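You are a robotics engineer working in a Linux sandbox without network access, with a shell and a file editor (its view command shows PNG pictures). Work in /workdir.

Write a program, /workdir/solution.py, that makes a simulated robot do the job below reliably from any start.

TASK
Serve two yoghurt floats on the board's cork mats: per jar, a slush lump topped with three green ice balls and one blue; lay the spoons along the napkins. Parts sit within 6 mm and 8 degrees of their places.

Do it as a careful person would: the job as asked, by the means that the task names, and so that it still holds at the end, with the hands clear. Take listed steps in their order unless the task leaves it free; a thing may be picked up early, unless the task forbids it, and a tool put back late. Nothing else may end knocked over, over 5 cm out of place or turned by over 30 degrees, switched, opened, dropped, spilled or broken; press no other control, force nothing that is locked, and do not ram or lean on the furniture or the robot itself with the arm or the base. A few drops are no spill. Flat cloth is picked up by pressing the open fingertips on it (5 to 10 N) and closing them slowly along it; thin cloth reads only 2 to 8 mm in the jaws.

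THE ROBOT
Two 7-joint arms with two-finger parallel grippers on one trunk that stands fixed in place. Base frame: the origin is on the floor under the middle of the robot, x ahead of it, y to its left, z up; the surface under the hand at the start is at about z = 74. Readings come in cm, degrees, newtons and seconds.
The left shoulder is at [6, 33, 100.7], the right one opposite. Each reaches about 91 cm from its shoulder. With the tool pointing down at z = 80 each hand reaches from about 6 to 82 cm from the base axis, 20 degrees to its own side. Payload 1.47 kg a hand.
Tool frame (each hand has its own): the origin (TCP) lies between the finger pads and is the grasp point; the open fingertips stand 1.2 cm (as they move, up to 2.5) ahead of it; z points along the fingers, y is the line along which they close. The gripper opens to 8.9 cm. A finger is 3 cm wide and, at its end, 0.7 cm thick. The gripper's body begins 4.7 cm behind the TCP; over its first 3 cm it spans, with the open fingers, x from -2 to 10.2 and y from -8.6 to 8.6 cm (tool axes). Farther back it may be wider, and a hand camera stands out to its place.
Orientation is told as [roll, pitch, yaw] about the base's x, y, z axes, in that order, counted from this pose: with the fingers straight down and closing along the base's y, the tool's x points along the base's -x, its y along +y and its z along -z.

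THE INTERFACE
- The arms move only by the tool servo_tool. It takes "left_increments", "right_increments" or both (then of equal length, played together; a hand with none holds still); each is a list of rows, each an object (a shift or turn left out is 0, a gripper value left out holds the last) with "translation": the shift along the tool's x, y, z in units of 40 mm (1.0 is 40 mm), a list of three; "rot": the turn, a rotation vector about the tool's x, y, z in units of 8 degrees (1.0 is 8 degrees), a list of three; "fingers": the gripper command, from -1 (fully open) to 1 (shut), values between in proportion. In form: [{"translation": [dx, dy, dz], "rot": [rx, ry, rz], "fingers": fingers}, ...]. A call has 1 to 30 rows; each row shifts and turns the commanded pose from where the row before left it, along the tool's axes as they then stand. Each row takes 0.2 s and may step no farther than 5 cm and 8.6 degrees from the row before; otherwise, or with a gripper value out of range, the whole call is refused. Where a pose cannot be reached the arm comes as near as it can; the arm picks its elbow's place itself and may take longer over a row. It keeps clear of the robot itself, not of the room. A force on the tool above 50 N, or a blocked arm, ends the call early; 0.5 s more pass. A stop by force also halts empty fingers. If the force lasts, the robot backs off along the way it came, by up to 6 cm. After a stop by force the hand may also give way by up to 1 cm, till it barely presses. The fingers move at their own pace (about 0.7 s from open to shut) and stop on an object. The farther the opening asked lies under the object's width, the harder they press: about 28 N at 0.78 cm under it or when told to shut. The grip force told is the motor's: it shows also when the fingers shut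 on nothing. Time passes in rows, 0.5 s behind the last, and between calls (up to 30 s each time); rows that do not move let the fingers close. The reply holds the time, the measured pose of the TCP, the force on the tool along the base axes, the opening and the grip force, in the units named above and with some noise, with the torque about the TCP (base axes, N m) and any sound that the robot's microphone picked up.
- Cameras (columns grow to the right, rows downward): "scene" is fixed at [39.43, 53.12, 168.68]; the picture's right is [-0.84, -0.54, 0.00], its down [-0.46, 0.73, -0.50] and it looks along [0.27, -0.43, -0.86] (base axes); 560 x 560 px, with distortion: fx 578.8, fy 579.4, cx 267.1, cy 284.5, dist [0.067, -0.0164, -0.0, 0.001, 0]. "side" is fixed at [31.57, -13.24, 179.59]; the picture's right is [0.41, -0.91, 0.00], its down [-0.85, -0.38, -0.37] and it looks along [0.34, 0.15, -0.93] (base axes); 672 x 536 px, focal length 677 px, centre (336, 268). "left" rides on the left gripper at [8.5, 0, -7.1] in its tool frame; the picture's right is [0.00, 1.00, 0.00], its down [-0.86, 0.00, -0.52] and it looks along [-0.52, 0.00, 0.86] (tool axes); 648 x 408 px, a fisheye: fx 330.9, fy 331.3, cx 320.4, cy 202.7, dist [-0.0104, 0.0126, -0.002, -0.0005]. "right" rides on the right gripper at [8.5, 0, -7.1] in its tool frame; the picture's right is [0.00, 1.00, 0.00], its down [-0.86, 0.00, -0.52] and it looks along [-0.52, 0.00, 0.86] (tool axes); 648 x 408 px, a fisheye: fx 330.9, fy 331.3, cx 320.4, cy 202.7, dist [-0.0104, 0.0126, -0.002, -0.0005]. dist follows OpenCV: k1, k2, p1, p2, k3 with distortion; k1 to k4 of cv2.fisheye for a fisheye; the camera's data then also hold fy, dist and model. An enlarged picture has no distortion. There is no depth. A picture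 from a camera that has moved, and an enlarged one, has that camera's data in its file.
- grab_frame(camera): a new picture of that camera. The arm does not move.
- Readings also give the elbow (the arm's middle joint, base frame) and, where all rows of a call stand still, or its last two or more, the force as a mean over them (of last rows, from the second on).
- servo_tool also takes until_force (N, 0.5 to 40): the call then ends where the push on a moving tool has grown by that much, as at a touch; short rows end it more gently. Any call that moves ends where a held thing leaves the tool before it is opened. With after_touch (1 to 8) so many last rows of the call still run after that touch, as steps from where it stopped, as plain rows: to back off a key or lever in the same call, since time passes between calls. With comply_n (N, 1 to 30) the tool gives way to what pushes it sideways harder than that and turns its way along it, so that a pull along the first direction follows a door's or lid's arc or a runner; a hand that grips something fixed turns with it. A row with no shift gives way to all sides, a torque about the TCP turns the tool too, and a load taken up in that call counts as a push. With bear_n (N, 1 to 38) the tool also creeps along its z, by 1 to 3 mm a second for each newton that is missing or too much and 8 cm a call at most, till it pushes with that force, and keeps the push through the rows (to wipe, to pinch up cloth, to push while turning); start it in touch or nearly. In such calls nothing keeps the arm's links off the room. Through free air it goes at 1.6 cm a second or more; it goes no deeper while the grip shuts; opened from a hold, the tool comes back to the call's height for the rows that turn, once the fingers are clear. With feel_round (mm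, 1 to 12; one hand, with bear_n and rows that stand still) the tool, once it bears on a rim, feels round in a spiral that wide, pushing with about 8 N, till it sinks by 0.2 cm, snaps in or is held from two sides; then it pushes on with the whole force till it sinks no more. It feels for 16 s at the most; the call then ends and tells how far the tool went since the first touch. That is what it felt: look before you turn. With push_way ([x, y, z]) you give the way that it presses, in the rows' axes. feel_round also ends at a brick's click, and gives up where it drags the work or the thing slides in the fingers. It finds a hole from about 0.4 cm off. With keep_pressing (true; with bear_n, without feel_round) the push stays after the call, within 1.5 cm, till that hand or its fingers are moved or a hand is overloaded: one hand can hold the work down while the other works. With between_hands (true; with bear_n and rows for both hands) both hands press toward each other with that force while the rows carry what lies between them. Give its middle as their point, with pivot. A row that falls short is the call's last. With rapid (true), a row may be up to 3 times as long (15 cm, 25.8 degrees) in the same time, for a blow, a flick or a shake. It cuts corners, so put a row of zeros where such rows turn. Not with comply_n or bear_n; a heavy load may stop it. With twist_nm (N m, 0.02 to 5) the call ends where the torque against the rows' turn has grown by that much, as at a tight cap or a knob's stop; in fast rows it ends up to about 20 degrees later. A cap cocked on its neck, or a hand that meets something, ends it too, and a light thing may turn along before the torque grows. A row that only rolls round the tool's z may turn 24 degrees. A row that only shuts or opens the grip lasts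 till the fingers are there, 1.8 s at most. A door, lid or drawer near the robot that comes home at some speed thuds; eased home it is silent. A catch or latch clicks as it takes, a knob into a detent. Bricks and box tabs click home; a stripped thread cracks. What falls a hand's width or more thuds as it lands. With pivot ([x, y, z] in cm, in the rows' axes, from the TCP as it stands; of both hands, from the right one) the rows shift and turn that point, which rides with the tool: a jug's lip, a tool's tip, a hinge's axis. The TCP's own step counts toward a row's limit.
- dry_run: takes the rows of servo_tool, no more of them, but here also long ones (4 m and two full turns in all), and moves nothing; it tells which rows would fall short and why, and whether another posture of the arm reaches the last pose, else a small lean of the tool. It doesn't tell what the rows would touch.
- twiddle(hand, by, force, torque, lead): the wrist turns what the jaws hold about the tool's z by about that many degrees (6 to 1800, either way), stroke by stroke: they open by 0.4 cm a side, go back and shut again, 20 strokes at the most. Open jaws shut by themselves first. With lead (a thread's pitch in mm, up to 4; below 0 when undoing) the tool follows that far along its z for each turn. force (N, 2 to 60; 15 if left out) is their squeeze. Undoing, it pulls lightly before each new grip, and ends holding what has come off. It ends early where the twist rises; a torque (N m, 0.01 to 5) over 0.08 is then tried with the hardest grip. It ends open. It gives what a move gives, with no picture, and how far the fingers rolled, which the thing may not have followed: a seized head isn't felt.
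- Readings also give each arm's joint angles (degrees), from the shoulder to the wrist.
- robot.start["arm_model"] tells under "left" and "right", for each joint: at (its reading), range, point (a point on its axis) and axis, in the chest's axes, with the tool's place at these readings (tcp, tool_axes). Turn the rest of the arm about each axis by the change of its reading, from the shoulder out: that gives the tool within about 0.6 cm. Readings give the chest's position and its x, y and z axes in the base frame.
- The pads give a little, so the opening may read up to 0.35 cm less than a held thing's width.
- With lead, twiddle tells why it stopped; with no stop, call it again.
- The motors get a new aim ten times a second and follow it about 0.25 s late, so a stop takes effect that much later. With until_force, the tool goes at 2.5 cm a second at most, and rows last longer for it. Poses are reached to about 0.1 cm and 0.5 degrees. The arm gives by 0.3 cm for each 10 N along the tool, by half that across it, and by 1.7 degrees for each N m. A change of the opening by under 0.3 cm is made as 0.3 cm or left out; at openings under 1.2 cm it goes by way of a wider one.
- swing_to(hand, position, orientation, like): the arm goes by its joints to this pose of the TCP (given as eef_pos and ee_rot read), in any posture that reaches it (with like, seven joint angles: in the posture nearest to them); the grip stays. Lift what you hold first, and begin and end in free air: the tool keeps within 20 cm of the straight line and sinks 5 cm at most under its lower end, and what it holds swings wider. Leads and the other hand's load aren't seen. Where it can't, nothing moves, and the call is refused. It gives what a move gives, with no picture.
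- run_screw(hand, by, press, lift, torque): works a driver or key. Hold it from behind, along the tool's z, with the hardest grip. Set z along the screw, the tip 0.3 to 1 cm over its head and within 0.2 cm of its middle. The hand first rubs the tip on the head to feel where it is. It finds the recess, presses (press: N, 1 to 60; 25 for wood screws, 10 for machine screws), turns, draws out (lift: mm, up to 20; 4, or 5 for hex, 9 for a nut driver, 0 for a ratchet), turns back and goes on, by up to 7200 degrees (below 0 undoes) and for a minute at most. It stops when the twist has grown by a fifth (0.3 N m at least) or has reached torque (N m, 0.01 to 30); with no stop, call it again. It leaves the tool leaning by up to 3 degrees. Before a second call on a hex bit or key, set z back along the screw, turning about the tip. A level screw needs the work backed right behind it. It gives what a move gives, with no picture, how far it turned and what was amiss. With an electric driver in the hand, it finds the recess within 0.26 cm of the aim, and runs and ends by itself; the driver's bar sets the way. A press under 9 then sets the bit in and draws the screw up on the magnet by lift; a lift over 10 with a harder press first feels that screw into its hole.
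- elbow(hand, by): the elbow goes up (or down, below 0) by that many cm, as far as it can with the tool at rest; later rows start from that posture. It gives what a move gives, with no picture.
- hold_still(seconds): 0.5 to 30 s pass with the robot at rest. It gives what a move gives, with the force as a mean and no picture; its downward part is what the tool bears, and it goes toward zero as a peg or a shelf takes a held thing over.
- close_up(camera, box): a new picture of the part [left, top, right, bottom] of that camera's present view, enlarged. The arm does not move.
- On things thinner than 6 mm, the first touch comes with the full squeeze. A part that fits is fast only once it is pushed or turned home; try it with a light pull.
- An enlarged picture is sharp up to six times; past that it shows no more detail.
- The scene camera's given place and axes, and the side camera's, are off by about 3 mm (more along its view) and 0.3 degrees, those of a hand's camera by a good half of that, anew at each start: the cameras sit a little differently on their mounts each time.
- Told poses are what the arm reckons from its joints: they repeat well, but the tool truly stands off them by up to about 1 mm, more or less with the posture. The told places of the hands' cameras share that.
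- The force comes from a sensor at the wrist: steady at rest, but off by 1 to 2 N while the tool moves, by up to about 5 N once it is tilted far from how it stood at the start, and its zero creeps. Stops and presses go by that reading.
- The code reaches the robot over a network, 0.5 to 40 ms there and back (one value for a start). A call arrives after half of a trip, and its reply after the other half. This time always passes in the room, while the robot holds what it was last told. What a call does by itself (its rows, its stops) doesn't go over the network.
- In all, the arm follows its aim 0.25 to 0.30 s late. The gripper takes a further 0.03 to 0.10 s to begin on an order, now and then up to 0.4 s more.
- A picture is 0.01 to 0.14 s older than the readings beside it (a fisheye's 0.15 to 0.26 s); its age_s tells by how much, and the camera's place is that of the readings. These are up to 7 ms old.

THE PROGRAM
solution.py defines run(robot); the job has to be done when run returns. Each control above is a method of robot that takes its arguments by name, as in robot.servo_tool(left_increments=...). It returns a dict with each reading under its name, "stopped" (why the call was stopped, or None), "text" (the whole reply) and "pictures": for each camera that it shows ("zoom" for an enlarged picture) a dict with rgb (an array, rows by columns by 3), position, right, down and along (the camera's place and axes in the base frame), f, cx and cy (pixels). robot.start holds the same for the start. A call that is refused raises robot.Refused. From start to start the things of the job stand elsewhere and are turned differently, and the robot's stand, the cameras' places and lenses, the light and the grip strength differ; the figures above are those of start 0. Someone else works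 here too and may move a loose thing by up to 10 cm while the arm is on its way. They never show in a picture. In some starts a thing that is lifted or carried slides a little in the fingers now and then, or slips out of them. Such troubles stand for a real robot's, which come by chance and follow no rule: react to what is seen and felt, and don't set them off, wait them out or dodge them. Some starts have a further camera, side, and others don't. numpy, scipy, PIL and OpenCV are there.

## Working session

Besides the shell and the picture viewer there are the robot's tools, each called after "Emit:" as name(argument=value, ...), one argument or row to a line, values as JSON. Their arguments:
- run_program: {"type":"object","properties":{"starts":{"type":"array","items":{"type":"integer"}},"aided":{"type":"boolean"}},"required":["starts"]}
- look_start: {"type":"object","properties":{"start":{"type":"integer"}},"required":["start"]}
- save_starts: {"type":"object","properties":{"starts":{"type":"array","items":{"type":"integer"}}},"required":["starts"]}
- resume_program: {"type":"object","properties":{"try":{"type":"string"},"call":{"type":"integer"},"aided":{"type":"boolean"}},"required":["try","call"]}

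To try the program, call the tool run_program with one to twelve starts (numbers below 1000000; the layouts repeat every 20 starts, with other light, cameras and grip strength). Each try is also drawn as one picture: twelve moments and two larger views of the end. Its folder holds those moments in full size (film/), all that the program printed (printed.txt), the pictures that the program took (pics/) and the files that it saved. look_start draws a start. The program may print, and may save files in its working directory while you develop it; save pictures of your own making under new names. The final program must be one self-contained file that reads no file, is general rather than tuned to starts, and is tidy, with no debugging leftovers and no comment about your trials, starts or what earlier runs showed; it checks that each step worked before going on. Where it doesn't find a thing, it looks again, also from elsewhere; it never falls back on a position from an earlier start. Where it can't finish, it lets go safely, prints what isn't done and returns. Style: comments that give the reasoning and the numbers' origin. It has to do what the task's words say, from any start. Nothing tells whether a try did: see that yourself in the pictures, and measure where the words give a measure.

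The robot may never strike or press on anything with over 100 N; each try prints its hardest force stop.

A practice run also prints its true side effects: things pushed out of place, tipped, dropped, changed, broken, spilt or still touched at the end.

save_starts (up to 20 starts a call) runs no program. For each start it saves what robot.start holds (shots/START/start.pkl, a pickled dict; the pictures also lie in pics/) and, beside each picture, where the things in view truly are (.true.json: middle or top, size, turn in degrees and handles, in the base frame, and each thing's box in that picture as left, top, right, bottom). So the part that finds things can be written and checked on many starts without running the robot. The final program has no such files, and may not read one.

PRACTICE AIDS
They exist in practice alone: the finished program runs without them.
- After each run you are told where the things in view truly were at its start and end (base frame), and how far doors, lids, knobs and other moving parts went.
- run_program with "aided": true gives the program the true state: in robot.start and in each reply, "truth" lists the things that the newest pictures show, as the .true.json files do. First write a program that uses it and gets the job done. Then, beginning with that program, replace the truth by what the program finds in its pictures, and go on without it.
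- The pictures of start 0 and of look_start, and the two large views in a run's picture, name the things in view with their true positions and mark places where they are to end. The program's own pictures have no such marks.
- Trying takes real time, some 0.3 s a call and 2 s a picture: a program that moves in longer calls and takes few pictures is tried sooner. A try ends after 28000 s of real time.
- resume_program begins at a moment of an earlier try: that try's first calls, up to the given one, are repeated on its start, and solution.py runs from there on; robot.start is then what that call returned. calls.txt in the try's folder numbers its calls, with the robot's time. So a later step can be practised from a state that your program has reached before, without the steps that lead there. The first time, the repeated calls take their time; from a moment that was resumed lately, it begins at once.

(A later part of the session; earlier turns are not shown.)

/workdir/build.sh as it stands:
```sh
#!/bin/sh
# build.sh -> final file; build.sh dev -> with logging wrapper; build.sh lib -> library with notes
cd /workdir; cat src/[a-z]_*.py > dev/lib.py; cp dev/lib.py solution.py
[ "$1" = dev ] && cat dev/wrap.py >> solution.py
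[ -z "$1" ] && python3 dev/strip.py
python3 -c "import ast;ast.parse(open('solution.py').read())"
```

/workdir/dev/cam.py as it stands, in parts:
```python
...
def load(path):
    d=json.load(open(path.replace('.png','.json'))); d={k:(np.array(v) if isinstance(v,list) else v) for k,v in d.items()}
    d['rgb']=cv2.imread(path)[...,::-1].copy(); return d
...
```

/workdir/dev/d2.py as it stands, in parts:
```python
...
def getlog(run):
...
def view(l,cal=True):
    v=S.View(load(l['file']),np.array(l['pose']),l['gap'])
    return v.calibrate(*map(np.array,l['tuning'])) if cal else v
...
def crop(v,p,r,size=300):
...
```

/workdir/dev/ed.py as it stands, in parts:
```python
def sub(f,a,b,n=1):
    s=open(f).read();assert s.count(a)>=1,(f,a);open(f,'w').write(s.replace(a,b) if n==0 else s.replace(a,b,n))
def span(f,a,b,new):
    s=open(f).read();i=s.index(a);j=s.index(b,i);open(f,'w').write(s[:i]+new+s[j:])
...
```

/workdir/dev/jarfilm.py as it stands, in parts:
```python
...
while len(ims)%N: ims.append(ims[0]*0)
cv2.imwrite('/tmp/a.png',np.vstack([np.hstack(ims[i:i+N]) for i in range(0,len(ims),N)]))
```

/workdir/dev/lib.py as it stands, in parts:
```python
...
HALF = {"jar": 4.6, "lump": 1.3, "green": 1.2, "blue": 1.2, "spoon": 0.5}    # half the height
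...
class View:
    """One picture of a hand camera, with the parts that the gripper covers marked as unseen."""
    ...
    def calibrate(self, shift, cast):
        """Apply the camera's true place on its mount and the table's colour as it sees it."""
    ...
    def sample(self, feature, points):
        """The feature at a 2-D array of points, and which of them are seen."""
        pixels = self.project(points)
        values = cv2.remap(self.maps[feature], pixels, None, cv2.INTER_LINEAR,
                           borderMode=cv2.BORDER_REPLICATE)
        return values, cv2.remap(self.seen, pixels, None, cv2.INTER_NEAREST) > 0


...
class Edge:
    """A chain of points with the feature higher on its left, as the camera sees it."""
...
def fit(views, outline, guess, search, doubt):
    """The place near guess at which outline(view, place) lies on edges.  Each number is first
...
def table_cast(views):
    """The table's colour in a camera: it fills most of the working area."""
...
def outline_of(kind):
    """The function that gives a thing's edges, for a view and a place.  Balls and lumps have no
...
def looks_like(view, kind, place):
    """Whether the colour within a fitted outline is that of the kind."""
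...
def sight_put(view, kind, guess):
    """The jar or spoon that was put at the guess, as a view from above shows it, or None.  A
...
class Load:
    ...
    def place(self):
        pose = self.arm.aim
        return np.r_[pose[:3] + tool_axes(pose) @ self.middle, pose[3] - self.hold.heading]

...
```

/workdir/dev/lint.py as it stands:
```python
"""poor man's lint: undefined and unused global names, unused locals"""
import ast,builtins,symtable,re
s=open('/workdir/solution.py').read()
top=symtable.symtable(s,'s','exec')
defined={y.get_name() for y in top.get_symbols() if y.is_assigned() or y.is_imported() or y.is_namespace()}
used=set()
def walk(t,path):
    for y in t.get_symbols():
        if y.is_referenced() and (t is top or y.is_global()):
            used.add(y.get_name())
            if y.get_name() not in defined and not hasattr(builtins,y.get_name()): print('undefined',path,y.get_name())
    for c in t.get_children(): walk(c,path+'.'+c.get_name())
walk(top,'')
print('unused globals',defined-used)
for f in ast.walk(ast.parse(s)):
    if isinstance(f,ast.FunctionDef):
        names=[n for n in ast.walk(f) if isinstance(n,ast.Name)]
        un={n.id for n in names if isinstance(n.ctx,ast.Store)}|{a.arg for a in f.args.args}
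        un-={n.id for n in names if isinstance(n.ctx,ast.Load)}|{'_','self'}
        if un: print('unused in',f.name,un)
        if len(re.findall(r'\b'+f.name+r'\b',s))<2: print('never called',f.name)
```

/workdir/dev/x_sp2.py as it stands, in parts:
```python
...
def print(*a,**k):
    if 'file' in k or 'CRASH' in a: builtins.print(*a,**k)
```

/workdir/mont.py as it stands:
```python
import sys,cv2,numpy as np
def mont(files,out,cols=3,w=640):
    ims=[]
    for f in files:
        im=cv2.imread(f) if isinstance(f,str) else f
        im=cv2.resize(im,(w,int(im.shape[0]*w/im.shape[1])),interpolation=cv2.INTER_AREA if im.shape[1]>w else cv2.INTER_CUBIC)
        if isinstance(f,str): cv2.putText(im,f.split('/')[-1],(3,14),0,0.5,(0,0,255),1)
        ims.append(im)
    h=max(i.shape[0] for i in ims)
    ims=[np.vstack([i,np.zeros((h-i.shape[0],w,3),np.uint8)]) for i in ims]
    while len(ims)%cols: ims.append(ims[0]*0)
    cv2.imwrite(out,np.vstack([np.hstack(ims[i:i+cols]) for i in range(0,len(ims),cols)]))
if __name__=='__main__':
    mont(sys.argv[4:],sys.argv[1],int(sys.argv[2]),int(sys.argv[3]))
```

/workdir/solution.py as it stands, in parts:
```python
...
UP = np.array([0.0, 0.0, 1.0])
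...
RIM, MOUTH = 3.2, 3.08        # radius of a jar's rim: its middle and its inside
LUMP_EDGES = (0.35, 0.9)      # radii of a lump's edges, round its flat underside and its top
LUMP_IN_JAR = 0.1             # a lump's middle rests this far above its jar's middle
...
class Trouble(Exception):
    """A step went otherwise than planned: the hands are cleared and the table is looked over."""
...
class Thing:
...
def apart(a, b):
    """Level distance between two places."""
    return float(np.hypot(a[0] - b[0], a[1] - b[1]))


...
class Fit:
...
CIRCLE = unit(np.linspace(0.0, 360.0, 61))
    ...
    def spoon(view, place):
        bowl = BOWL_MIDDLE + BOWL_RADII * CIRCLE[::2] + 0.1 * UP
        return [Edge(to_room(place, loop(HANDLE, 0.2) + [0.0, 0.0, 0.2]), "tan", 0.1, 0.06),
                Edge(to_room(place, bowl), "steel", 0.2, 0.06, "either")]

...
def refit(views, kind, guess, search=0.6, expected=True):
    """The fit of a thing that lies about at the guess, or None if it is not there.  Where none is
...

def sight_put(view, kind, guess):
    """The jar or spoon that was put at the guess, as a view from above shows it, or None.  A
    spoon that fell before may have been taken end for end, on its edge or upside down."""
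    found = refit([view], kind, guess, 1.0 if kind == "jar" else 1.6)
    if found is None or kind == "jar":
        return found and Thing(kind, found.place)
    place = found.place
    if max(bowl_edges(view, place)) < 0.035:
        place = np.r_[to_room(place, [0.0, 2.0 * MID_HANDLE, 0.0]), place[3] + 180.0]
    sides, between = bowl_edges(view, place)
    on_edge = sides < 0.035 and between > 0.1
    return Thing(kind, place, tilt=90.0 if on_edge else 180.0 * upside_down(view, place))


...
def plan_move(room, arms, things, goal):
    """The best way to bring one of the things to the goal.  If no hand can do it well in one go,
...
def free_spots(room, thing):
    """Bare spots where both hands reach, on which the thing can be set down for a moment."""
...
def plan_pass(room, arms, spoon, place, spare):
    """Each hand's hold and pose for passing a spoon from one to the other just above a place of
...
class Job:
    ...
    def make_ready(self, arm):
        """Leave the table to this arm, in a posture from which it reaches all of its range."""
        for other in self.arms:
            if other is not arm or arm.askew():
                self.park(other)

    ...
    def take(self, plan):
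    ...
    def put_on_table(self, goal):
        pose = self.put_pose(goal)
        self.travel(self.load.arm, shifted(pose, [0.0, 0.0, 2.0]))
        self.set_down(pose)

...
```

View /tmp/b.png

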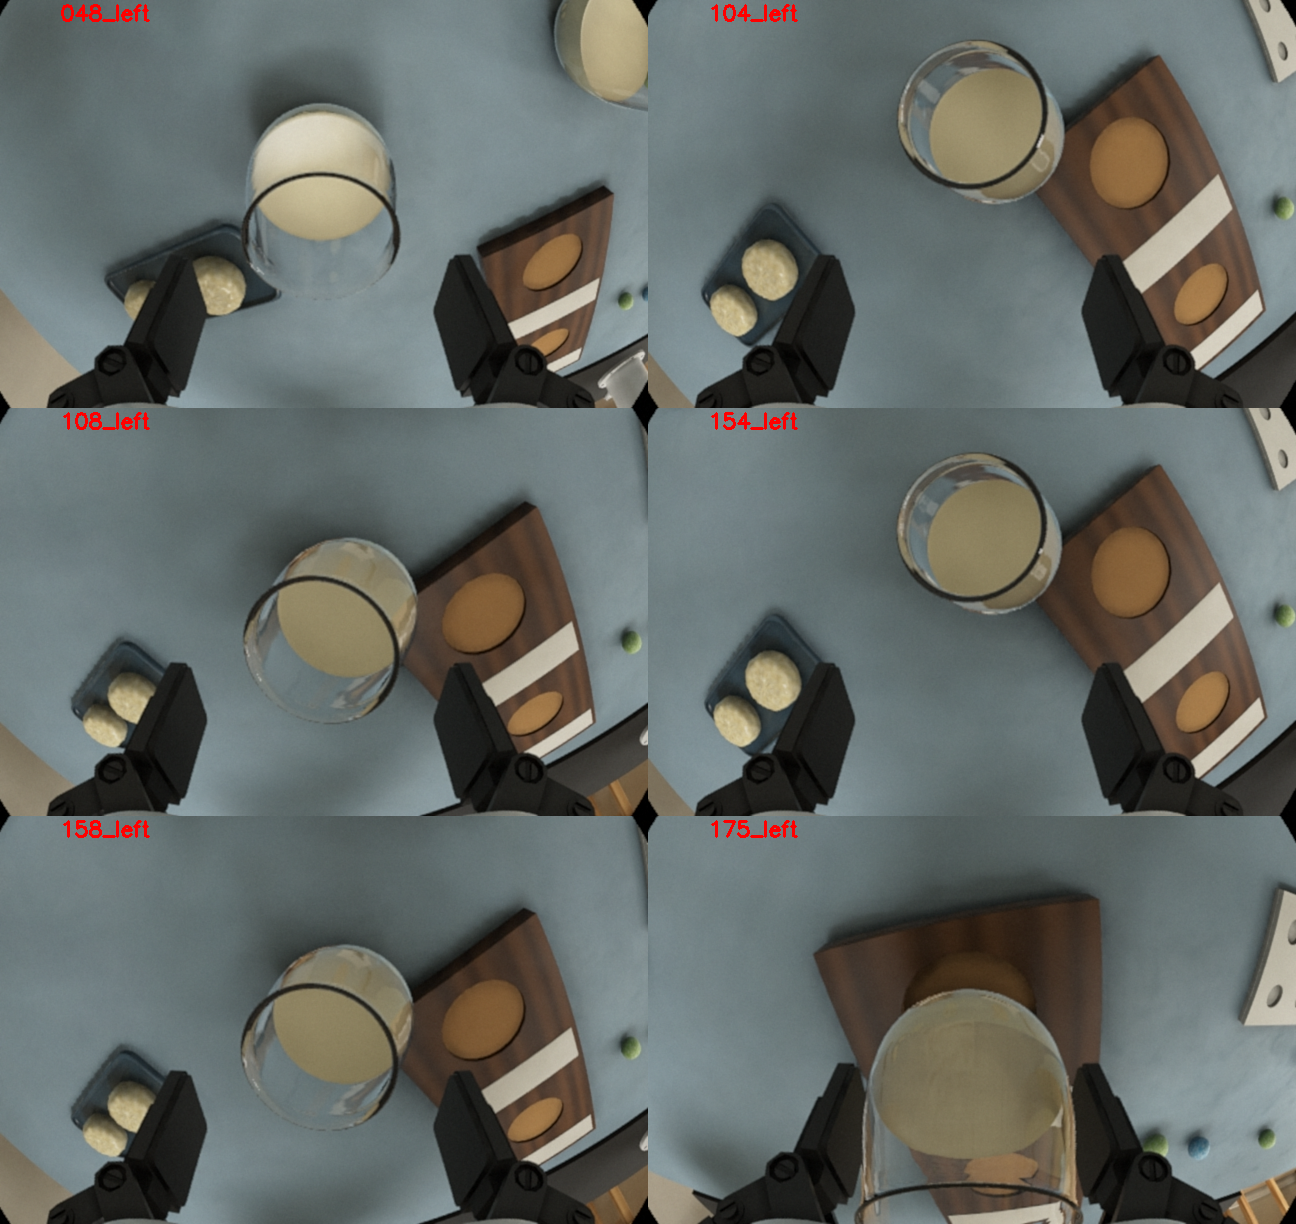

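```bash
cd /workdir && ./build.sh lib >/dev/null; ./build.sh; cmp solution.py dev/solution_078.py; cd dev; ls ../src; ls ../runs/*/log.json | wc -l; cat > lean1.py <<'E'
from d2 import *
import pickle
out=[]
for lf in sorted(glob.glob('/workdir/runs/0[4-7]*/log.json')):
    run=os.path.dirname(lf)
    try: log=getlog(run)
    except Exception as e: continue
    for k,l in enumerate(log):
        if 'look_at_put' in l['by'] and l['tuning'] and 'serve' in l['by']+['serve'] and len(l['slots'])==14 and l['slots'][2] is None and l['slots'][3] is None:
            eye=np.array(json.load(open(l['file'][:-4]+'.json'))['position'])
            js=[np.array(s) for s in l['slots'][:2] if s is not None and S.apart(s,eye)<2]
            if js: out.append((os.path.basename(run),k,l,js[0]))
print(len(out));pickle.dump(out,open('/tmp/lean.pkl','wb'))
E
python3 lean1.py; cat data.py | head -30
```

```text
a_head.py
b_arm.py
c_view.py
d_find.py
e_plan.py
f_job.py
161
359
import sys,glob,json,os,numpy as np,cv2
sys.path.insert(0,'/workdir/dev');sys.path.insert(0,'/workdir')
from cam import *
def survey(run):
    log=json.load(open(run+'/log.json'))
    fs=sorted(f for f in glob.glob(run+'/pics/*.png') if not os.path.basename(f).startswith('000'))
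    assert len(fs)==len(log),(run,len(fs),len(log))
    for l,f in zip(log,fs): l['file']=f; l['pic']=load(f)
    return log
SURVEYS=sorted(glob.glob('/workdir/runs/010_*')+glob.glob('/workdir/runs/011_*'))
```

```bash
cd /workdir/dev && cat > lean2.py <<'E'
from d2 import *
import pickle
out=pickle.load(open('/tmp/lean.pkl','rb'))
def measure(v,jar,feat,step):
    def outline(view,place): return [S.Edge(place[:3]+place[3]*S.CIRCLE,feat,step,0.05)]
    f=S.fit([v],outline,np.r_[jar[:2],jar[2]+S.LUMP_IN_JAR-S.HALF['lump'],3.8],(0.6,0.6,0,0),(2,2,.02,.2))
    return np.r_[(jar[:2]-f.place[:2]),f.place[3],f.agree]
def plain(run,n):
    R=f'/workdir/runs/{run}/pics/'
    fs=sorted(glob.glob(R+'*.png'),key=lambda f:int(os.path.basename(f).split('_')[0]))
    hand=n.split('_')[1]
    def mk(f):
        p=load(f);ax=np.array([p['right'],p['down'],p['along']])
        T=ax.T@np.array([[0,1,0],[-.8572,0,-.515],[-.515,0,.8572]])
        from scipy.spatial.transform import Rotation as Ro
        a=Ro.from_matrix(T*[1,-1,-1]).as_euler('xyz',degrees=True)
        pose=np.r_[np.array(p['position'])-T@S.CAMERA,a[2],-a[1],a[0]]
        return S.View(p,pose,8.88)
    own=[mk(f) for f in fs[4:12] if hand in f]
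    sh=S.fit(own,S.finger_outline,[0,0,0],[.5]*3,[.3]*3).place
    return mk(R+n+'.png').calibrate(sh,S.table_cast(own))
if __name__=='__main__':
  for feat,step in (('cream',.15),('light',.15),('slush',.2)):
    r=[]
    for run,k,l,jar in out[::2]:
        v=view(l);t=S.sight_put(v,'jar',jar)
        if t is None: continue
        jar=np.r_[t.place[:2],79.8,0]
        r.append(measure(v,jar,feat,step))
    r=np.array(r);d=np.hypot(r[:,0],r[:,1])
    print(feat,len(r),'mean',r.mean(0),'sd',r.std(0),'off pct',np.percentile(d,[50,90,99,100]),'agree min',np.percentile(r[:,3],[0,5,50]))
    for n in ('187_left','345_right'):
        v=plain('083_start4019',n);t=S.sight_put(v,'jar',np.array([51.6,-.3,79.8,0]));print('  4019',t.place,measure(v,np.r_[t.place[:2],79.8,0],feat,step))
E
python3 lean2.py
```

```text
cream 180 mean [-0.01  0.    3.92  0.97] sd [0.03 0.03 0.05 0.07] off pct [0.02 0.06 0.09 0.11] agree min [0.6  0.85 1.  ]
  4019 [51.32 -0.37 79.83  0.  ] [ 0.35 -0.03  3.92  1.  ]
  4019 [51.57 -0.12 80.11  0.  ] [0.4  0.06 3.9  0.92]
light 180 mean [-0.    0.    4.15  0.94] sd [0.09 0.07 0.1  0.13] off pct [0.07 0.16 0.45 0.52] agree min [0.38 0.63 1.  ]
  4019 [51.32 -0.37 79.83  0.  ] [0.13 0.01 4.27 1.  ]
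  4019 [51.57 -0.12 80.11  0.  ] [-0.54 -0.56  3.78  0.47]
slush 180 mean [-0.    0.    4.    0.93] sd [0.06 0.05 0.07 0.1 ] off pct [0.06 0.13 0.2  0.25] agree min [0.53 0.73 0.97]
  4019 [51.32 -0.37 79.83  0.  ] [ 0.41 -0.05  3.95  0.93]
  4019 [51.57 -0.12 80.11  0.  ] [0.45 0.07 3.93 0.85]
```

```bash
cd /workdir/dev && cat > lean3.py <<'E'
from lean2 import *
from multiprocessing import Pool
def one(lf):
    run=os.path.dirname(lf);r=[]
    try: log=getlog(run)
    except Exception: return r
    for k,l in enumerate(log):
        if 'look_at_put' in l['by'] and l['tuning'] and len(l['slots'])==14:
            eye=np.array(json.load(open(l['file'][:-4]+'.json'))['position'])
            for n,s in enumerate(l['slots'][:2]):
                if s is not None and S.apart(s,eye)<2:
                    v=view(l);t=S.sight_put(v,'jar',np.array(s))
                    if t is None: continue
                    fill=(l['slots'][2+n] is not None)+sum(x is not None for x in l['slots'][4+4*n:8+4*n])
                    m=measure(v,np.r_[t.place[:2],79.8,0],'cream',.15)
                    r.append((l['file'][14:],fill,np.hypot(*m[:2]),m[2],m[3]))
    return r
with Pool(4) as p: r=sum(p.map(one,sorted(glob.glob('/workdir/runs/0[4-7]*/log.json'))),[])
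pickle.dump(r,open('/tmp/lean3.pkl','wb'))
for fill in range(6):
    a=np.array([x[2:] for x in r if x[1]==fill])
    if len(a): print(fill,len(a),'off',np.percentile(a[:,0],[50,90,99,100]),'rad',np.percentile(a[:,1],[0,50,100]),'agree',np.percentile(a[:,2],[0,5,50,100]))
for x in sorted(r,key=lambda x:-x[2])[:14]: print(x[0],x[1],np.array(x[2:]))
E
time python3 lean3.py; cat ed.py; grep -n "tilt" ../src/f_job.py | head -40
```

```text
0 372 off [0.02 0.06 0.12 0.18] rad [3.76 3.92 4.11] agree [0.45 0.8  1.   1.  ]
1 20 off [0.02 0.03 0.05 0.06] rad [3.8  3.92 3.95] agree [0.97 0.97 1.   1.  ]
2 5 off [0.02 0.03 0.03 0.03] rad [3.91 3.92 3.95] agree [0.97 0.97 1.   1.  ]
3 3 off [0.02 0.02 0.02 0.02] rad [3.91 3.93 3.93] agree [0.93 0.94 0.98 1.  ]
4 10 off [0.02 0.04 0.04 0.04] rad [3.77 3.92 3.93] agree [0.95 0.95 1.   1.  ]
5 248 off [0.03 0.06 0.1  0.13] rad [3.76 3.92 4.08] agree [0.75 0.93 1.   1.  ]
046_start763/pics/137_left.png 0 [0.18 3.95 0.58]
065_start106/pics/090_left.png 0 [0.17 3.97 0.95]
046_start700/pics/801_right.png 5 [0.13 4.07 0.97]
045_start642/pics/134_left.png 0 [0.12 4.02 0.73]
045_start642/pics/309_left.png 0 [0.12 4.02 0.77]
045_start642/pics/464_left.png 0 [0.12 4.02 0.78]
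060_start1014/pics/133_left.png 0 [0.12 3.94 0.7 ]
045_start677/pics/505_right.png 0 [0.12 3.8  0.92]
070_start2013/pics/139_left.png 0 [0.11 4.04 0.7 ]
045_start642/pics/211_left.png 0 [0.11 4.01 0.75]
045_start642/pics/793_left.png 0 [0.11 4.01 0.82]
044_start169/pics/1388_right.png 5 [0.11 3.82 1.  ]
044_start169/pics/1612_left.png 5 [0.1  4.03 0.87]
065_start1014/pics/139_left.png 0 [0.1  3.94 0.72]
def sub(f,a,b,n=1):
    s=open(f).read();assert s.count(a)>=1,(f,a);open(f,'w').write(s.replace(a,b) if n==0 else s.replace(a,b,n))
def span(f,a,b,new):
    s=open(f).read();i=s.index(a);j=s.index(b,i);open(f,'w').write(s[:i]+new+s[j:])
A,B,C,D,E_,F=['/workdir/src/'+n+'.py' for n in ('a_head','b_arm','c_view','d_find','e_plan','f_job')]
W='/workdir/dev/wrap.py'
6:# Places of the left camera (x, y, heading, tilt) that between them show the working area; the
35:        off = max(apart(thing.place, goal), (turned + thing.tilt) / 13.0)
104:                x, y, heading, tilt = stations[k]
106:                pose = pose_with([x, side * y, SURVEY_HEIGHT], CAMERA, side * heading, tilt)
171:        poses = np.array([pose_with(point + (height + higher) * UP, CAMERA, heading + turn, tilt)
172:                          for turn, tilt, higher in options])
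234:        tilts = (24.0, 90.0) if upright else (90.0,)
242:        first, *way = route(self.room, arm, pose, cloud, heights, tilts, skip)
291:        if kind != "jar" and plan.hold.tilt >= 0.0:
464:        thing.place, thing.tilt = self.room.resting(thing.kind, seen.place), seen.tilt
479:        self.note("check", slot.name, thing.place - slot.goal(room.board).place, thing.tilt)
520:        self.note("stock", *[(slot.thing.place - jar.place)[:2] for slot in within if slot.thing], "off", *[round(apart(slot.thing.place, slot.goal(room.board).place), 2) for slot in within if slot.thing], [(slot.thing.place[3], slot.thing.tilt) for slot in within[:1] if slot.thing and slot.thing.tilt])
545:        if lump.tilt > 60.0:
552:        self.note("topple", [(round(seen.place[3]), seen.tilt) for seen in sightings], plan and (plan[0][0][3:], plan[1]))
596:            if lump.thing and lump.thing.tilt:
627:        if slot.jar and any(other.thing and other.thing.tilt for other in self.within(slot.jar)):
630:            if thing.tilt:
636:        self.note("plan", slot.name, plan.arm.hand, plan.thing.place, plan.hold.family, plan.hold.heading, plan.hold.tilt, plan.score)
real	0m17.016s
user	0m30.322s
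sys	0m1.463s
```

```bash
cd /workdir/dev && python3 - <<'E'
import cv2,numpy as np
ns=['046_start763/pics/137_left','065_start106/pics/090_left','045_start642/pics/134_left','083_start4019/pics/187_left']
ims=[]
for n in ns:
    im=cv2.imread('/workdir/runs/'+n+'.png')[0:260,190:450];im=cv2.resize(im,None,fx=1.4,fy=1.4);cv2.putText(im,n[:13],(5,20),0,.7,(0,0,255),2);ims.append(im)
cv2.imwrite('/tmp/b.png',np.hstack(ims))
E
grep -n -B3 -A3 "check jar" ../runs/065_start106/notes.txt | head -30 | cut -c1-200; grep -n -A22 "def roll_over" ../src/f_job.py; sed -n 620,650p ../src/f_job.py
```

```text
8-[12 t100] down True [-0.03  0.02  0.01 -0.2   0.1  -0.3 ]
9-[12 t100] release [ 32.61   1.25  80.91 -45.2    0.1   -0.3 ] 7.88 28.0 [ 0.2  0.1 -2.2]
10-[13 t107] board [-0.04  0.06  0.    0.1 ] 0.91 0.47
11:[13 t107] check jar 1 [ -0.1    0.1    0.03 -10.03] 0.0
12-[13 t107] plan jar 2 left [75.89 15.87 78.6   0.  ] 8.0 345.0 8.0 -0.45
13-[14 t112] board [-0.03 -0.01 -0.01  0.07] 0.98 0.77
14-[16 t130] took [75.81 15.69 78.6   0.  ] [-0.01  0.    1.15] 7.75 28.2
--
16-[17 t150] down True [-0.03  0.02  0.01  0.3   0.   -0.  ]
17-[17 t150] release [ 48.18   4.13  80.91 -29.7    8.    -0.  ] 7.75 28.0 [-0.2 -0.2 -1.9]
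18-[18 t158] board [-0.01 -0.02 -0.   -0.03] 0.98 0.57
19:[18 t158] check jar 2 [ -0.01   0.06   0.04 -10.08] 0.0
20-[18 t158] plan lump in jar 1 left [58.64 28.9  75.75  0.03] 0.0 0.0 0.0 -0.0
21-[20 t173] took [58.71 28.78 75.75  0.02] [-0.    0.    2.72] 4.76 5.2
22-[21 t181] inhand [-0.    0.    2.72] 0.09 0.83
392:    def roll_over(self, spoon):
393-        """Give a spoon that lies wrong side up a quarter turn, or first bring it to where that can
394-        be done.  It slides rather than rolls under a finger, so it goes from hand to hand."""
395-        room, (giver, taker) = self.room, self.arms
396-        passing = plan_pass(room, self.arms, spoon, spoon.place, 0.0)
397-        if passing is None:
398-            spots = (spot for spot in free_spots(room, spoon)
399-                     if plan_pass(room, self.arms, spoon, spot.place, 2.0))
400-            plans = [plan_move(room, self.arms, [spoon], spot)
401-                     for spot in itertools.islice(spots, 4)]
402-            plan = max(filter(None, plans), key=lambda plan: plan.score, default=None)
403-            if plan is None:
404-                raise Trouble("there is no room to turn a spoon over")
405-            self.make_ready(plan.arm)
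406-            self.take(plan)
407-            self.put_on_table(plan.goal)
408-            return
409-        (first_hold, giving), (hold, taking) = passing
410-        place = spoon.place
411-        self.make_ready(giver)
412-        self.take(Plan(0.0, giver, spoon, first_hold, None))
413-        self.go(giver, shifted(giver.aim, 2.5 * UP), giving, step=1.0)
414-        self.load = None          # from this height, it may be let go if anything goes wrong

    def serve(self, slot):
        """One attempt at a slot, or at the first leg of it."""
        room = self.room
        things, goal = room.loose(slot.kind), slot.goal(room.board)
        if not things:
            raise Trouble(f"no {slot.kind} is in view")
        if slot.jar and any(other.thing and other.thing.tilt for other in self.within(slot.jar)):
            raise Trouble(f"the lump in {slot.jar.name} does not lie flat")
        for thing in things:
            if thing.tilt:
                return self.roll_over(thing)
        in_the_way = [thing for thing in things if apart(thing.place, goal.place) < 4.0]
        plan = plan_move(room, self.arms, in_the_way or things, goal)
        if plan is None:
            raise Trouble(f"no {slot.kind} can be reached")
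        self.note("plan", slot.name, plan.arm.hand, plan.thing.place, plan.hold.family, plan.hold.heading, plan.hold.tilt, plan.score)
        self.make_ready(plan.arm)
        if plan.goal is goal and slot.jar is None:        # the hand's own errors then cancel
            room.board = self.sight_board(self.overlook(plan.arm, goal.place[:3], ABOVE[slot.kind]))
        self.take(plan)
        if plan.goal is not goal:
            self.put_on_table(plan.goal)
        elif slot.jar is None:
            self.put_on_board(slot)
            slot.thing, plan.thing.served = plan.thing, True
            slot.tries += 1       # 0.6 is allowed, and the pictures are good to about 0.1
            self.check_on_board(plan.arm, slot, 0.35 if slot.tries < 3 else 0.5)
        else:
            self.put_in_jar(slot)
            slot.thing = plan.thing
```

View /tmp/b.png

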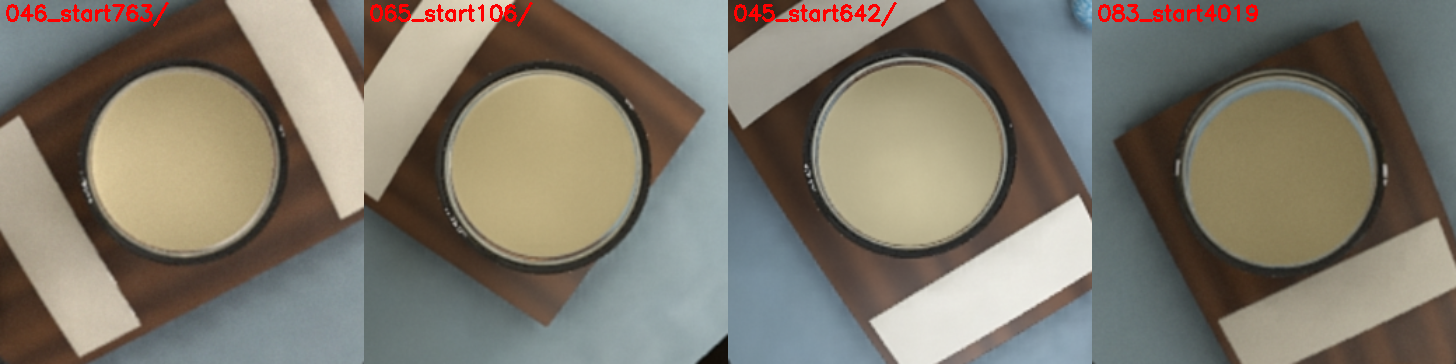

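```bash
cd /workdir/dev && python3 - <<'E'
from ed import *
sub(D,'''def sight_put(view, kind, guess):
    """The jar or spoon that was put at the guess, as a view from above shows it, or None.  A
    spoon that fell before may have been taken end for end, on its edge or upside down."""
    found = refit([view], kind, guess, 1.0 if kind == "jar" else 1.6)
    if found is None or kind == "jar":
        return found and Thing(kind, found.place)
    place = found.place
''','''def lean_of(view, jar):
    """How far a jar that is seen from above leans, as its yoghurt lies off the middle of its rim.
    An upright one reads under 2 degrees, and then this gives 0.  With its foot on the edge of a
    mat's hollow it leans by about 4, and no ball would stay where it is put."""
    def outline(view, place):
        return [Edge(place[:3] + place[3] * CIRCLE, "cream", 0.15, 0.05)]

    surface = LUMP_IN_JAR - HALF["lump"]
    found = fit([view], outline, np.r_[jar[:3] + surface * UP, YOGHURT], (0.6, 0.6, 0.0, 0.0),
                (2.0, 2.0, 0.02, 0.2))
    lean = np.degrees(apart(found.place, jar) / (HALF["jar"] - surface))
    return lean if lean > 2.4 and found.agree > 0.6 else 0.0


def sight_put(view, kind, guess):
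    """The jar or spoon that was put at the guess, as a view from above shows it, or None.  If it
    fell before, a jar may have been taken aslant, and a spoon end for end, on its edge or upside
    down."""
    found = refit([view], kind, guess, 1.0 if kind == "jar" else 1.6)
    if found is None:
        return None
    place = found.place
    if kind == "jar":
        return Thing(kind, place, tilt=lean_of(view, np.r_[place[:2], guess[2]]))
''')
sub(A,'''LUMP_EDGES =''','''YOGHURT = 3.9                 # radius of the yoghurt's surface
LUMP_EDGES =''')
sub(F,'''        off = max(apart(thing.place, goal), (turned + thing.tilt) / 13.0)
        return thing.kind == self.kind and off < within and not thing.flipped
''','''        off = max(apart(thing.place, goal), turned / 13.0)
        return thing.kind == self.kind and off < within and not (thing.tilt or thing.flipped)
''')
span(F,'''    def roll_over(self, spoon):''','''        (first_hold, giving)''','''    def set_aside(self, thing, spots):
        """Bring a thing to one of the first few spots of the bare table."""
        plans = [plan_move(self.room, self.arms, [thing], spot)
                 for spot in itertools.islice(spots, 4)]
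        plan = max(filter(None, plans), key=lambda plan: plan.score, default=None)
        if plan is None:
            raise Trouble(f"there is no room to set a {thing.kind} aside")
        self.make_ready(plan.arm)
        self.take(plan)
        self.put_on_table(plan.goal)

    def stand_up(self, jar):
        """A jar that leans stays aslant in the fingers, but rights itself on the bare table."""
        self.set_aside(jar, free_spots(self.room, jar))
        jar.tilt = 0.0

    def roll_over(self, spoon):
        """Give a spoon that lies wrong side up a quarter turn, or first bring it to where that can
        be done.  It slides rather than rolls under a finger, so it goes from hand to hand."""
        room, (giver, taker) = self.room, self.arms
        passing = plan_pass(room, self.arms, spoon, spoon.place, 0.0)
        if passing is None:
            self.set_aside(spoon, (spot for spot in free_spots(room, spoon)
                                   if plan_pass(room, self.arms, spoon, spot.place, 2.0)))
            return
''')
sub(F,'''                return self.roll_over(thing)
''','''                return self.stand_up(thing) if thing.kind == "jar" else self.roll_over(thing)
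''')
E
cd ..; ./build.sh; python3 dev/lint.py; awk 'length>100' solution.py; diff solution.py dev/solution_078.py | wc -l; ./build.sh dev
```

```text
unused globals {'run'}
unused in jar {'view'}
unused in spoon {'view'}
unused in board {'view'}
unused in rest {'view'}
unused in card {'view'}
unused in outline {'view'}
74
```

Emit:
run_program(
  starts=[4019],
)

```text
start 4019: the program ran to its end; ended at 1632 s after 1061 calls; force stops 0; side effects: none; picture: runs/084_start4019/film.png
truly, at the start (base frame, cm): serving board middle [41.1, -2.3, 74.9], turned -169.0 degrees; glass jar middle [66.2, 17.9, 78.6], turned -3.0 degrees; slush lump middle [57.1, 36.9, 75.7], turned -80.0 degrees; float spoon middle [71.1, -29.7, 76.1], turned -99.0 degrees; green ice ball middle [34.7, -35.7, 75.2], turned 11.0 degrees; green ice ball middle [76.1, -41.5, 75.2], turned 136.0 degrees; green ice ball middle [67.5, -10.8, 75.2], turned -176.0 degrees; blue ice ball middle [36.7, -22.7, 75.2], turned -46.0 degrees; glass jar middle [71.3, -2.8, 78.6], turned 92.0 degrees; slush lump middle [58.4, 29.0, 75.7], turned -80.0 degrees; float spoon middle [70.3, -34.8, 76.1], turned -99.0 degrees; green ice ball middle [60.0, -43.7, 75.2], turned 134.0 degrees; green ice ball middle [38.2, -16.7, 75.2], turned -1.0 degrees; green ice ball middle [66.4, -42.4, 75.2], turned 51.0 degrees; blue ice ball middle [45.9, -34.8, 75.2], turned 29.0 degrees; ice ball mould middle [55.5, -29.0, 74.4], turned -90.0 degrees
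truly, at the end (base frame, cm): serving board middle [41.1, -2.3, 74.9], turned -169.0 degrees; glass jar middle [51.9, -0.2, 79.8], turned -18.0 degrees; slush lump middle [36.0, -3.1, 79.9], turned 103.0 degrees; float spoon middle [44.1, -1.9, 76.2], turned -169.0 degrees; green ice ball middle [37.0, -1.7, 82.4], turned 31.0 degrees; green ice ball middle [35.0, -4.8, 82.4], turned -141.0 degrees; green ice ball middle [53.0, 1.2, 82.4], turned -161.0 degrees; blue ice ball middle [50.7, 0.7, 82.4], turned -16.0 degrees; glass jar middle [35.9, -3.2, 79.8], turned 111.0 degrees; slush lump middle [51.7, -0.3, 79.9], turned -77.0 degrees; float spoon middle [28.4, -4.8, 76.2], turned -169.0 degrees; green ice ball middle [50.9, -1.7, 82.4], turned 175.0 degrees; green ice ball middle [53.4, -1.4, 82.4], turned -1.0 degrees; green ice ball middle [37.5, -4.3, 82.4], turned 113.0 degrees; blue ice ball middle [34.6, -2.2, 82.4], turned 74.0 degrees; slush dish middle [57.7, 33.0, 74.4], turned -80.0 degrees
Looking again: the lump is not in the fingers.
Looking again: the lump is not where it was.
Looking again: no lump is in view.
Looking again: the lump is not where it was.
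Looking again: no lump is in view.
Looking again: no lump is in view.
Looking again: no lump is in view.
Both floats are served.
```

```bash
cd /workdir && sed -n 128,172p runs/083_start4019/calls.txt | tr '\n' ';'; echo; grep -n -E "TROUBLE|survey|lump|servo" runs/084_start4019/notes.txt | cut -c1-190 | head -50
```

```text
128 196.8 s servo_tool;129 197.8 s hold_still;130 197.8 s grab_frame;131 199.0 s servo_tool;132 201.2 s servo_tool;133 202.2 s hold_still;134 202.2 s grab_frame;135 203.4 s servo_tool;136 208.2 s servo_tool;137 209.7 s servo_tool;138 210.7 s hold_still;139 211.9 s servo_tool;140 212.8 s servo_tool;141 213.8 s servo_tool;142 214.8 s servo_tool;143 215.9 s servo_tool;144 216.8 s servo_tool;145 217.9 s servo_tool;146 218.9 s servo_tool;147 219.9 s servo_tool;148 220.9 s hold_still;149 220.9 s grab_frame;150 222.1 s servo_tool;151 223.1 s hold_still;152 223.9 s servo_tool;153 224.9 s hold_still;154 227.0 s servo_tool;155 228.3 s servo_tool;156 230.3 s servo_tool;157 231.7 s servo_tool;158 234.1 s servo_tool;159 235.1 s hold_still;160 235.1 s grab_frame;161 236.4 s servo_tool;162 240.6 s servo_tool;163 244.6 s servo_tool;164 245.6 s hold_still;165 245.6 s grab_frame;166 246.9 s servo_tool;167 250.5 s servo_tool;168 251.5 s hold_still;169 251.5 s grab_frame;170 252.7 s servo_tool;171 254.7 s servo_tool;172 255.7 s hold_still;
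3:[8 t40] survey [ 41.1   -2.23  75.71 190.95] [2, 2, 6, 2, 2]
20:[18 t163] plan lump in jar 1 left [58.46 29.05 75.75  0.05] 0.0 330.0 0.0 -0.03
32:[23 t230] plan lump in jar 2 left [57.14 36.92 75.75  0.05] 0.0 0.0 0.0 -0.0
34:   servo: stopped in row 8 (left hand): the held thing left the tool; the commanded pose is now the measured one [] 248.2
35:TROUBLE the lump is not in the fingers
37:[33 t281] survey [ 41.11  -2.24  75.72 190.93] [2, 1, 6, 2, 2]
47:[37 t326] plan lump in jar 2 left [50.89 26.24 75.3   0.01] 0.0 345.0 0.0 -0.0
48:TROUBLE the lump is not where it was
50:[46 t367] survey [ 41.1   -2.25  75.72 190.86] [2, 0, 6, 2, 2]
59:TROUBLE no lump is in view
61:[58 t439] survey [ 41.09  -2.24  75.72 190.87] [2, 1, 6, 2, 2]
70:[62 t474] plan lump in jar 2 left [51.6  26.26 75.3   0.01] 8.0 30.0 8.0 3.25
71:TROUBLE the lump is not where it was
73:[71 t513] survey [ 41.1   -2.23  75.73 190.88] [2, 0, 6, 2, 2]
82:TROUBLE no lump is in view
84:[83 t573] survey [ 41.1   -2.22  75.73 190.85] [2, 0, 6, 2, 2]
93:TROUBLE no lump is in view
95:[95 t636] survey [ 41.08  -2.21  75.73 190.86] [2, 0, 6, 2, 2]
105:TROUBLE no lump is in view
107:[107 t704] survey [ 41.1   -2.2   75.72 190.97] [2, 1, 6, 2, 2]
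116:[111 t744] plan lump in jar 2 left [51.07 26.28 75.3   0.01] 0.0 60.0 0.0 3.54
```

View /workdir/runs/084_start4019/film.png

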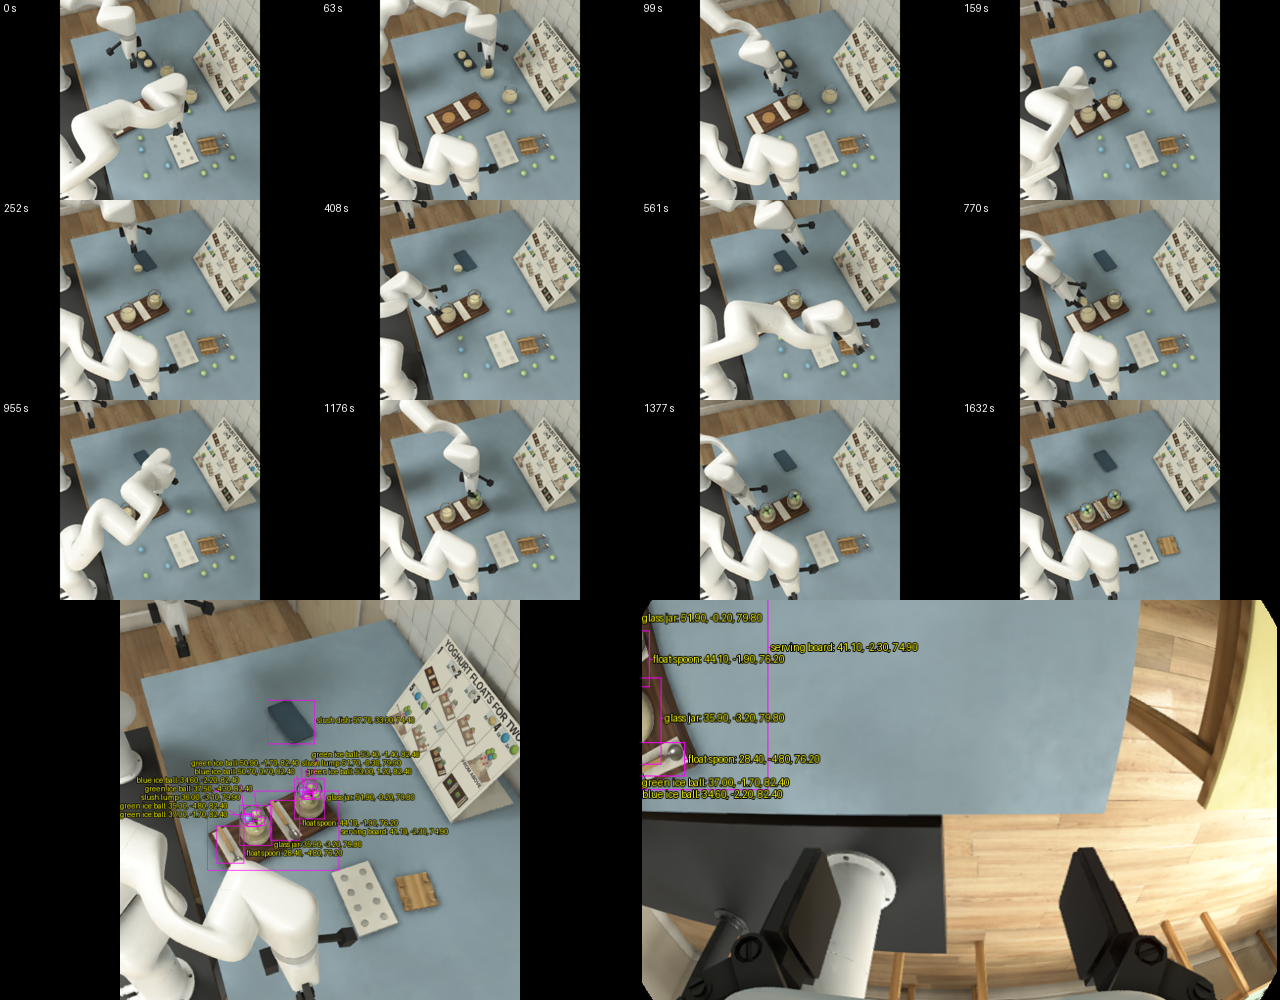

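```bash
cd /workdir/dev && cat > lu1.py <<'E'
from d2 import *
log=getlog('084_start4019')
P=np.array([51.0,26.26,75.3,0]);ims=[]
for k,l in enumerate(log):
    if not 25<=k<=114: continue
    eye=np.array(json.load(open(l['file'][:-4]+'.json'))['position'])
    if S.apart(eye,P)>(22 if 'sweep' in l['by'] else 14) : continue
    v=view(l)
    if v.sample('light',P[:3]+2*S.CIRCLE[None,::10])[1].mean()<.3: continue
    f=S.fit([v],S.outline_of('lump'),P,(1,1,0,0),(1,1,.2,.04))
    print(k,l['by'][:3],eye.round(),f.place,round(f.agree,2),round(f.cover,2),S.looks_like(v,'lump',f.place))
    im,dr=crop(v,P,4.5,220);dr(S.outline_of('lump')(v,f.place));cv2.putText(im,str(k),(3,14),0,.5,(0,0,255),1);ims.append(im)
N=6
while len(ims)%N: ims.append(ims[0]*0)
cv2.imwrite('/tmp/a.png',np.vstack([np.hstack(ims[i:i+N]) for i in range(0,len(ims),N)]))
E
python3 lu1.py; sed -n 116,130p ../runs/084_start4019/notes.txt | cut -c1-170
```

```text
25 ['sweep', 'survey', 'survey'] [ 44.  38. 111.] [51.68 26.48 75.32  0.01] 0.52 1.0 True
27 ['sweep', 'survey', 'survey'] [ 69.  38. 111.] [50.68 26.12 75.33  0.02] 0.83 0.77 True
32 ['sweep', 'survey', 'survey'] [ 45.  12. 111.] [51.41 26.71 75.35  0.02] 0.53 1.0 True
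37 ['look', 'look_past_jars', 'take'] [59. 24. 97.] [51.06 27.21 75.34  0.02] 0.25 1.0 True
38 ['sweep', 'survey', 'survey'] [ 39.  39. 111.] [51.91 26.53 75.34  0.03] 0.47 1.0 True
42 ['sweep', 'survey', 'survey'] [ 65.  16. 111.] [50.55 26.02 75.31  0.01] 0.32 1.0 True
45 ['sweep', 'survey', 'survey'] [ 42.  16. 111.] [51.51 26.64 75.33  0.01] 0.45 1.0 True
50 ['sweep', 'survey', 'survey'] [ 42.  44. 111.] [51.71 26.11 75.33  0.02] 0.58 1.0 True
52 ['sweep', 'survey', 'survey'] [ 62.  43. 111.] [51.07 26.07 75.28 -0.02] 0.94 0.58 True
54 ['sweep', 'survey', 'survey'] [ 66.  16. 111.] [50.94 26.94 75.32  0.01] 0.41 0.68 True
57 ['sweep', 'survey', 'survey'] [ 42.  15. 111.] [51.5  26.58 75.32  0.01] 0.48 1.0 True
62 ['look', 'look_past_jars', 'take'] [58. 30. 98.] [51.12 26.76 75.36  0.02] 0.4 1.0 True
63 ['sweep', 'survey', 'survey'] [ 38.  41. 111.] [51.94 26.7  75.3  -0.01] 0.54 0.65 True
67 ['sweep', 'survey', 'survey'] [ 62.  13. 111.] [50.67 26.43 75.32  0.01] 0.38 1.0 True
70 ['sweep', 'survey', 'survey'] [ 40.  16. 111.] [51.62 26.58 75.32  0.  ] 0.52 1.0 True
75 ['sweep', 'survey', 'survey'] [ 38.  41. 111.] [51.97 26.63 75.33  0.01] 0.53 1.0 True
79 ['sweep', 'survey', 'survey'] [ 66.  16. 111.] [50.5  26.11 75.31  0.01] 0.28 1.0 True
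82 ['sweep', 'survey', 'survey'] [ 44.  17. 111.] [51.38 26.45 75.32  0.01] 0.43 1.0 True
87 ['sweep', 'survey', 'survey'] [ 41.  40. 111.] [51.77 26.29 75.33  0.02] 0.53 1.0 True
89 ['sweep', 'survey', 'survey'] [ 62.  41. 111.] [50.99 25.93 75.26 -0.03] 0.92 0.6 False
91 ['sweep', 'survey', 'survey'] [ 63.  17. 111.] [50.53 26.05 75.31  0.01] 0.3 1.0 True
94 ['sweep', 'survey', 'survey'] [ 40.  17. 111.] [51.62 26.49 75.32  0.  ] 0.48 1.0 True
99 ['sweep', 'survey', 'survey'] [ 42.  44. 111.] [51.71 26.19 75.33  0.02] 0.58 1.0 True
101 ['sweep', 'survey', 'survey'] [ 64.  39. 111.] [50.92 26.13 75.34  0.02] 0.84 0.75 True
103 ['sweep', 'survey', 'survey'] [ 67.  18. 111.] [50.38 25.94 75.32  0.01] 0.28 1.0 True
106 ['sweep', 'survey', 'survey'] [ 39.  18. 111.] [51.53 26.41 75.3  -0.01] 0.38 0.75 True
111 ['look', 'look_past_jars', 'take'] [55. 34. 97.] [51.2  26.55 75.4   0.04] 0.6 1.0 True
112 ['look', 'look_past_jars', 'take'] [55. 34. 89.] [50.85 25.96 75.6   0.06] 0.8 1.0 True
[111 t744] plan lump in jar 2 left [51.07 26.28 75.3   0.01] 0.0 60.0 0.0 3.54
[113 t762] took [50.85 25.96 75.3   0.06] [-0.06  0.    2.8 ] 4.84 7.4
[114 t771] inhand [-0.06  0.    2.8 ] -0.38 0.53
[114 t771] rim [-0.1 -0.1] 0.95 0.62
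[114 t780] aim [ 0.   -0.01  4.68] [0. 0.] []
[114 t780] release [  36.08   -3.28   86.9  -104.7    -0.2     0.1 ] 4.81 5.9 [-0.5  0.5  0.4]
[115 t786] rim [-0.1 -0. ] 0.98 1.0
[115 t786] stock [-0.41  0.4 ] off 0.57 [(np.float64(73.46144121338), 90.0)]
[116 t791] rim [ 0.02 -0.01] 1.0 1.0
[117 t799] rim [0.12 0.05] 0.97 1.0
[117 t799] topple [(73, 90.0), (434, 90.0), (434, 90.0)] (array([-196.54,    0.  ,   -8.  ]), array([-0.24, -0.81,  0.  ]))
[117 t820] stroke on crest 0.32
[118 t830] rim [-0.16 -0.03] 1.0 1.0
[118 t830] stock [-0.7  -0.42] off 0.82 [(np.float64(73.9576544166843), 90.0)]
[119 t834] rim [ 0.04 -0.03] 1.0 1.0
```

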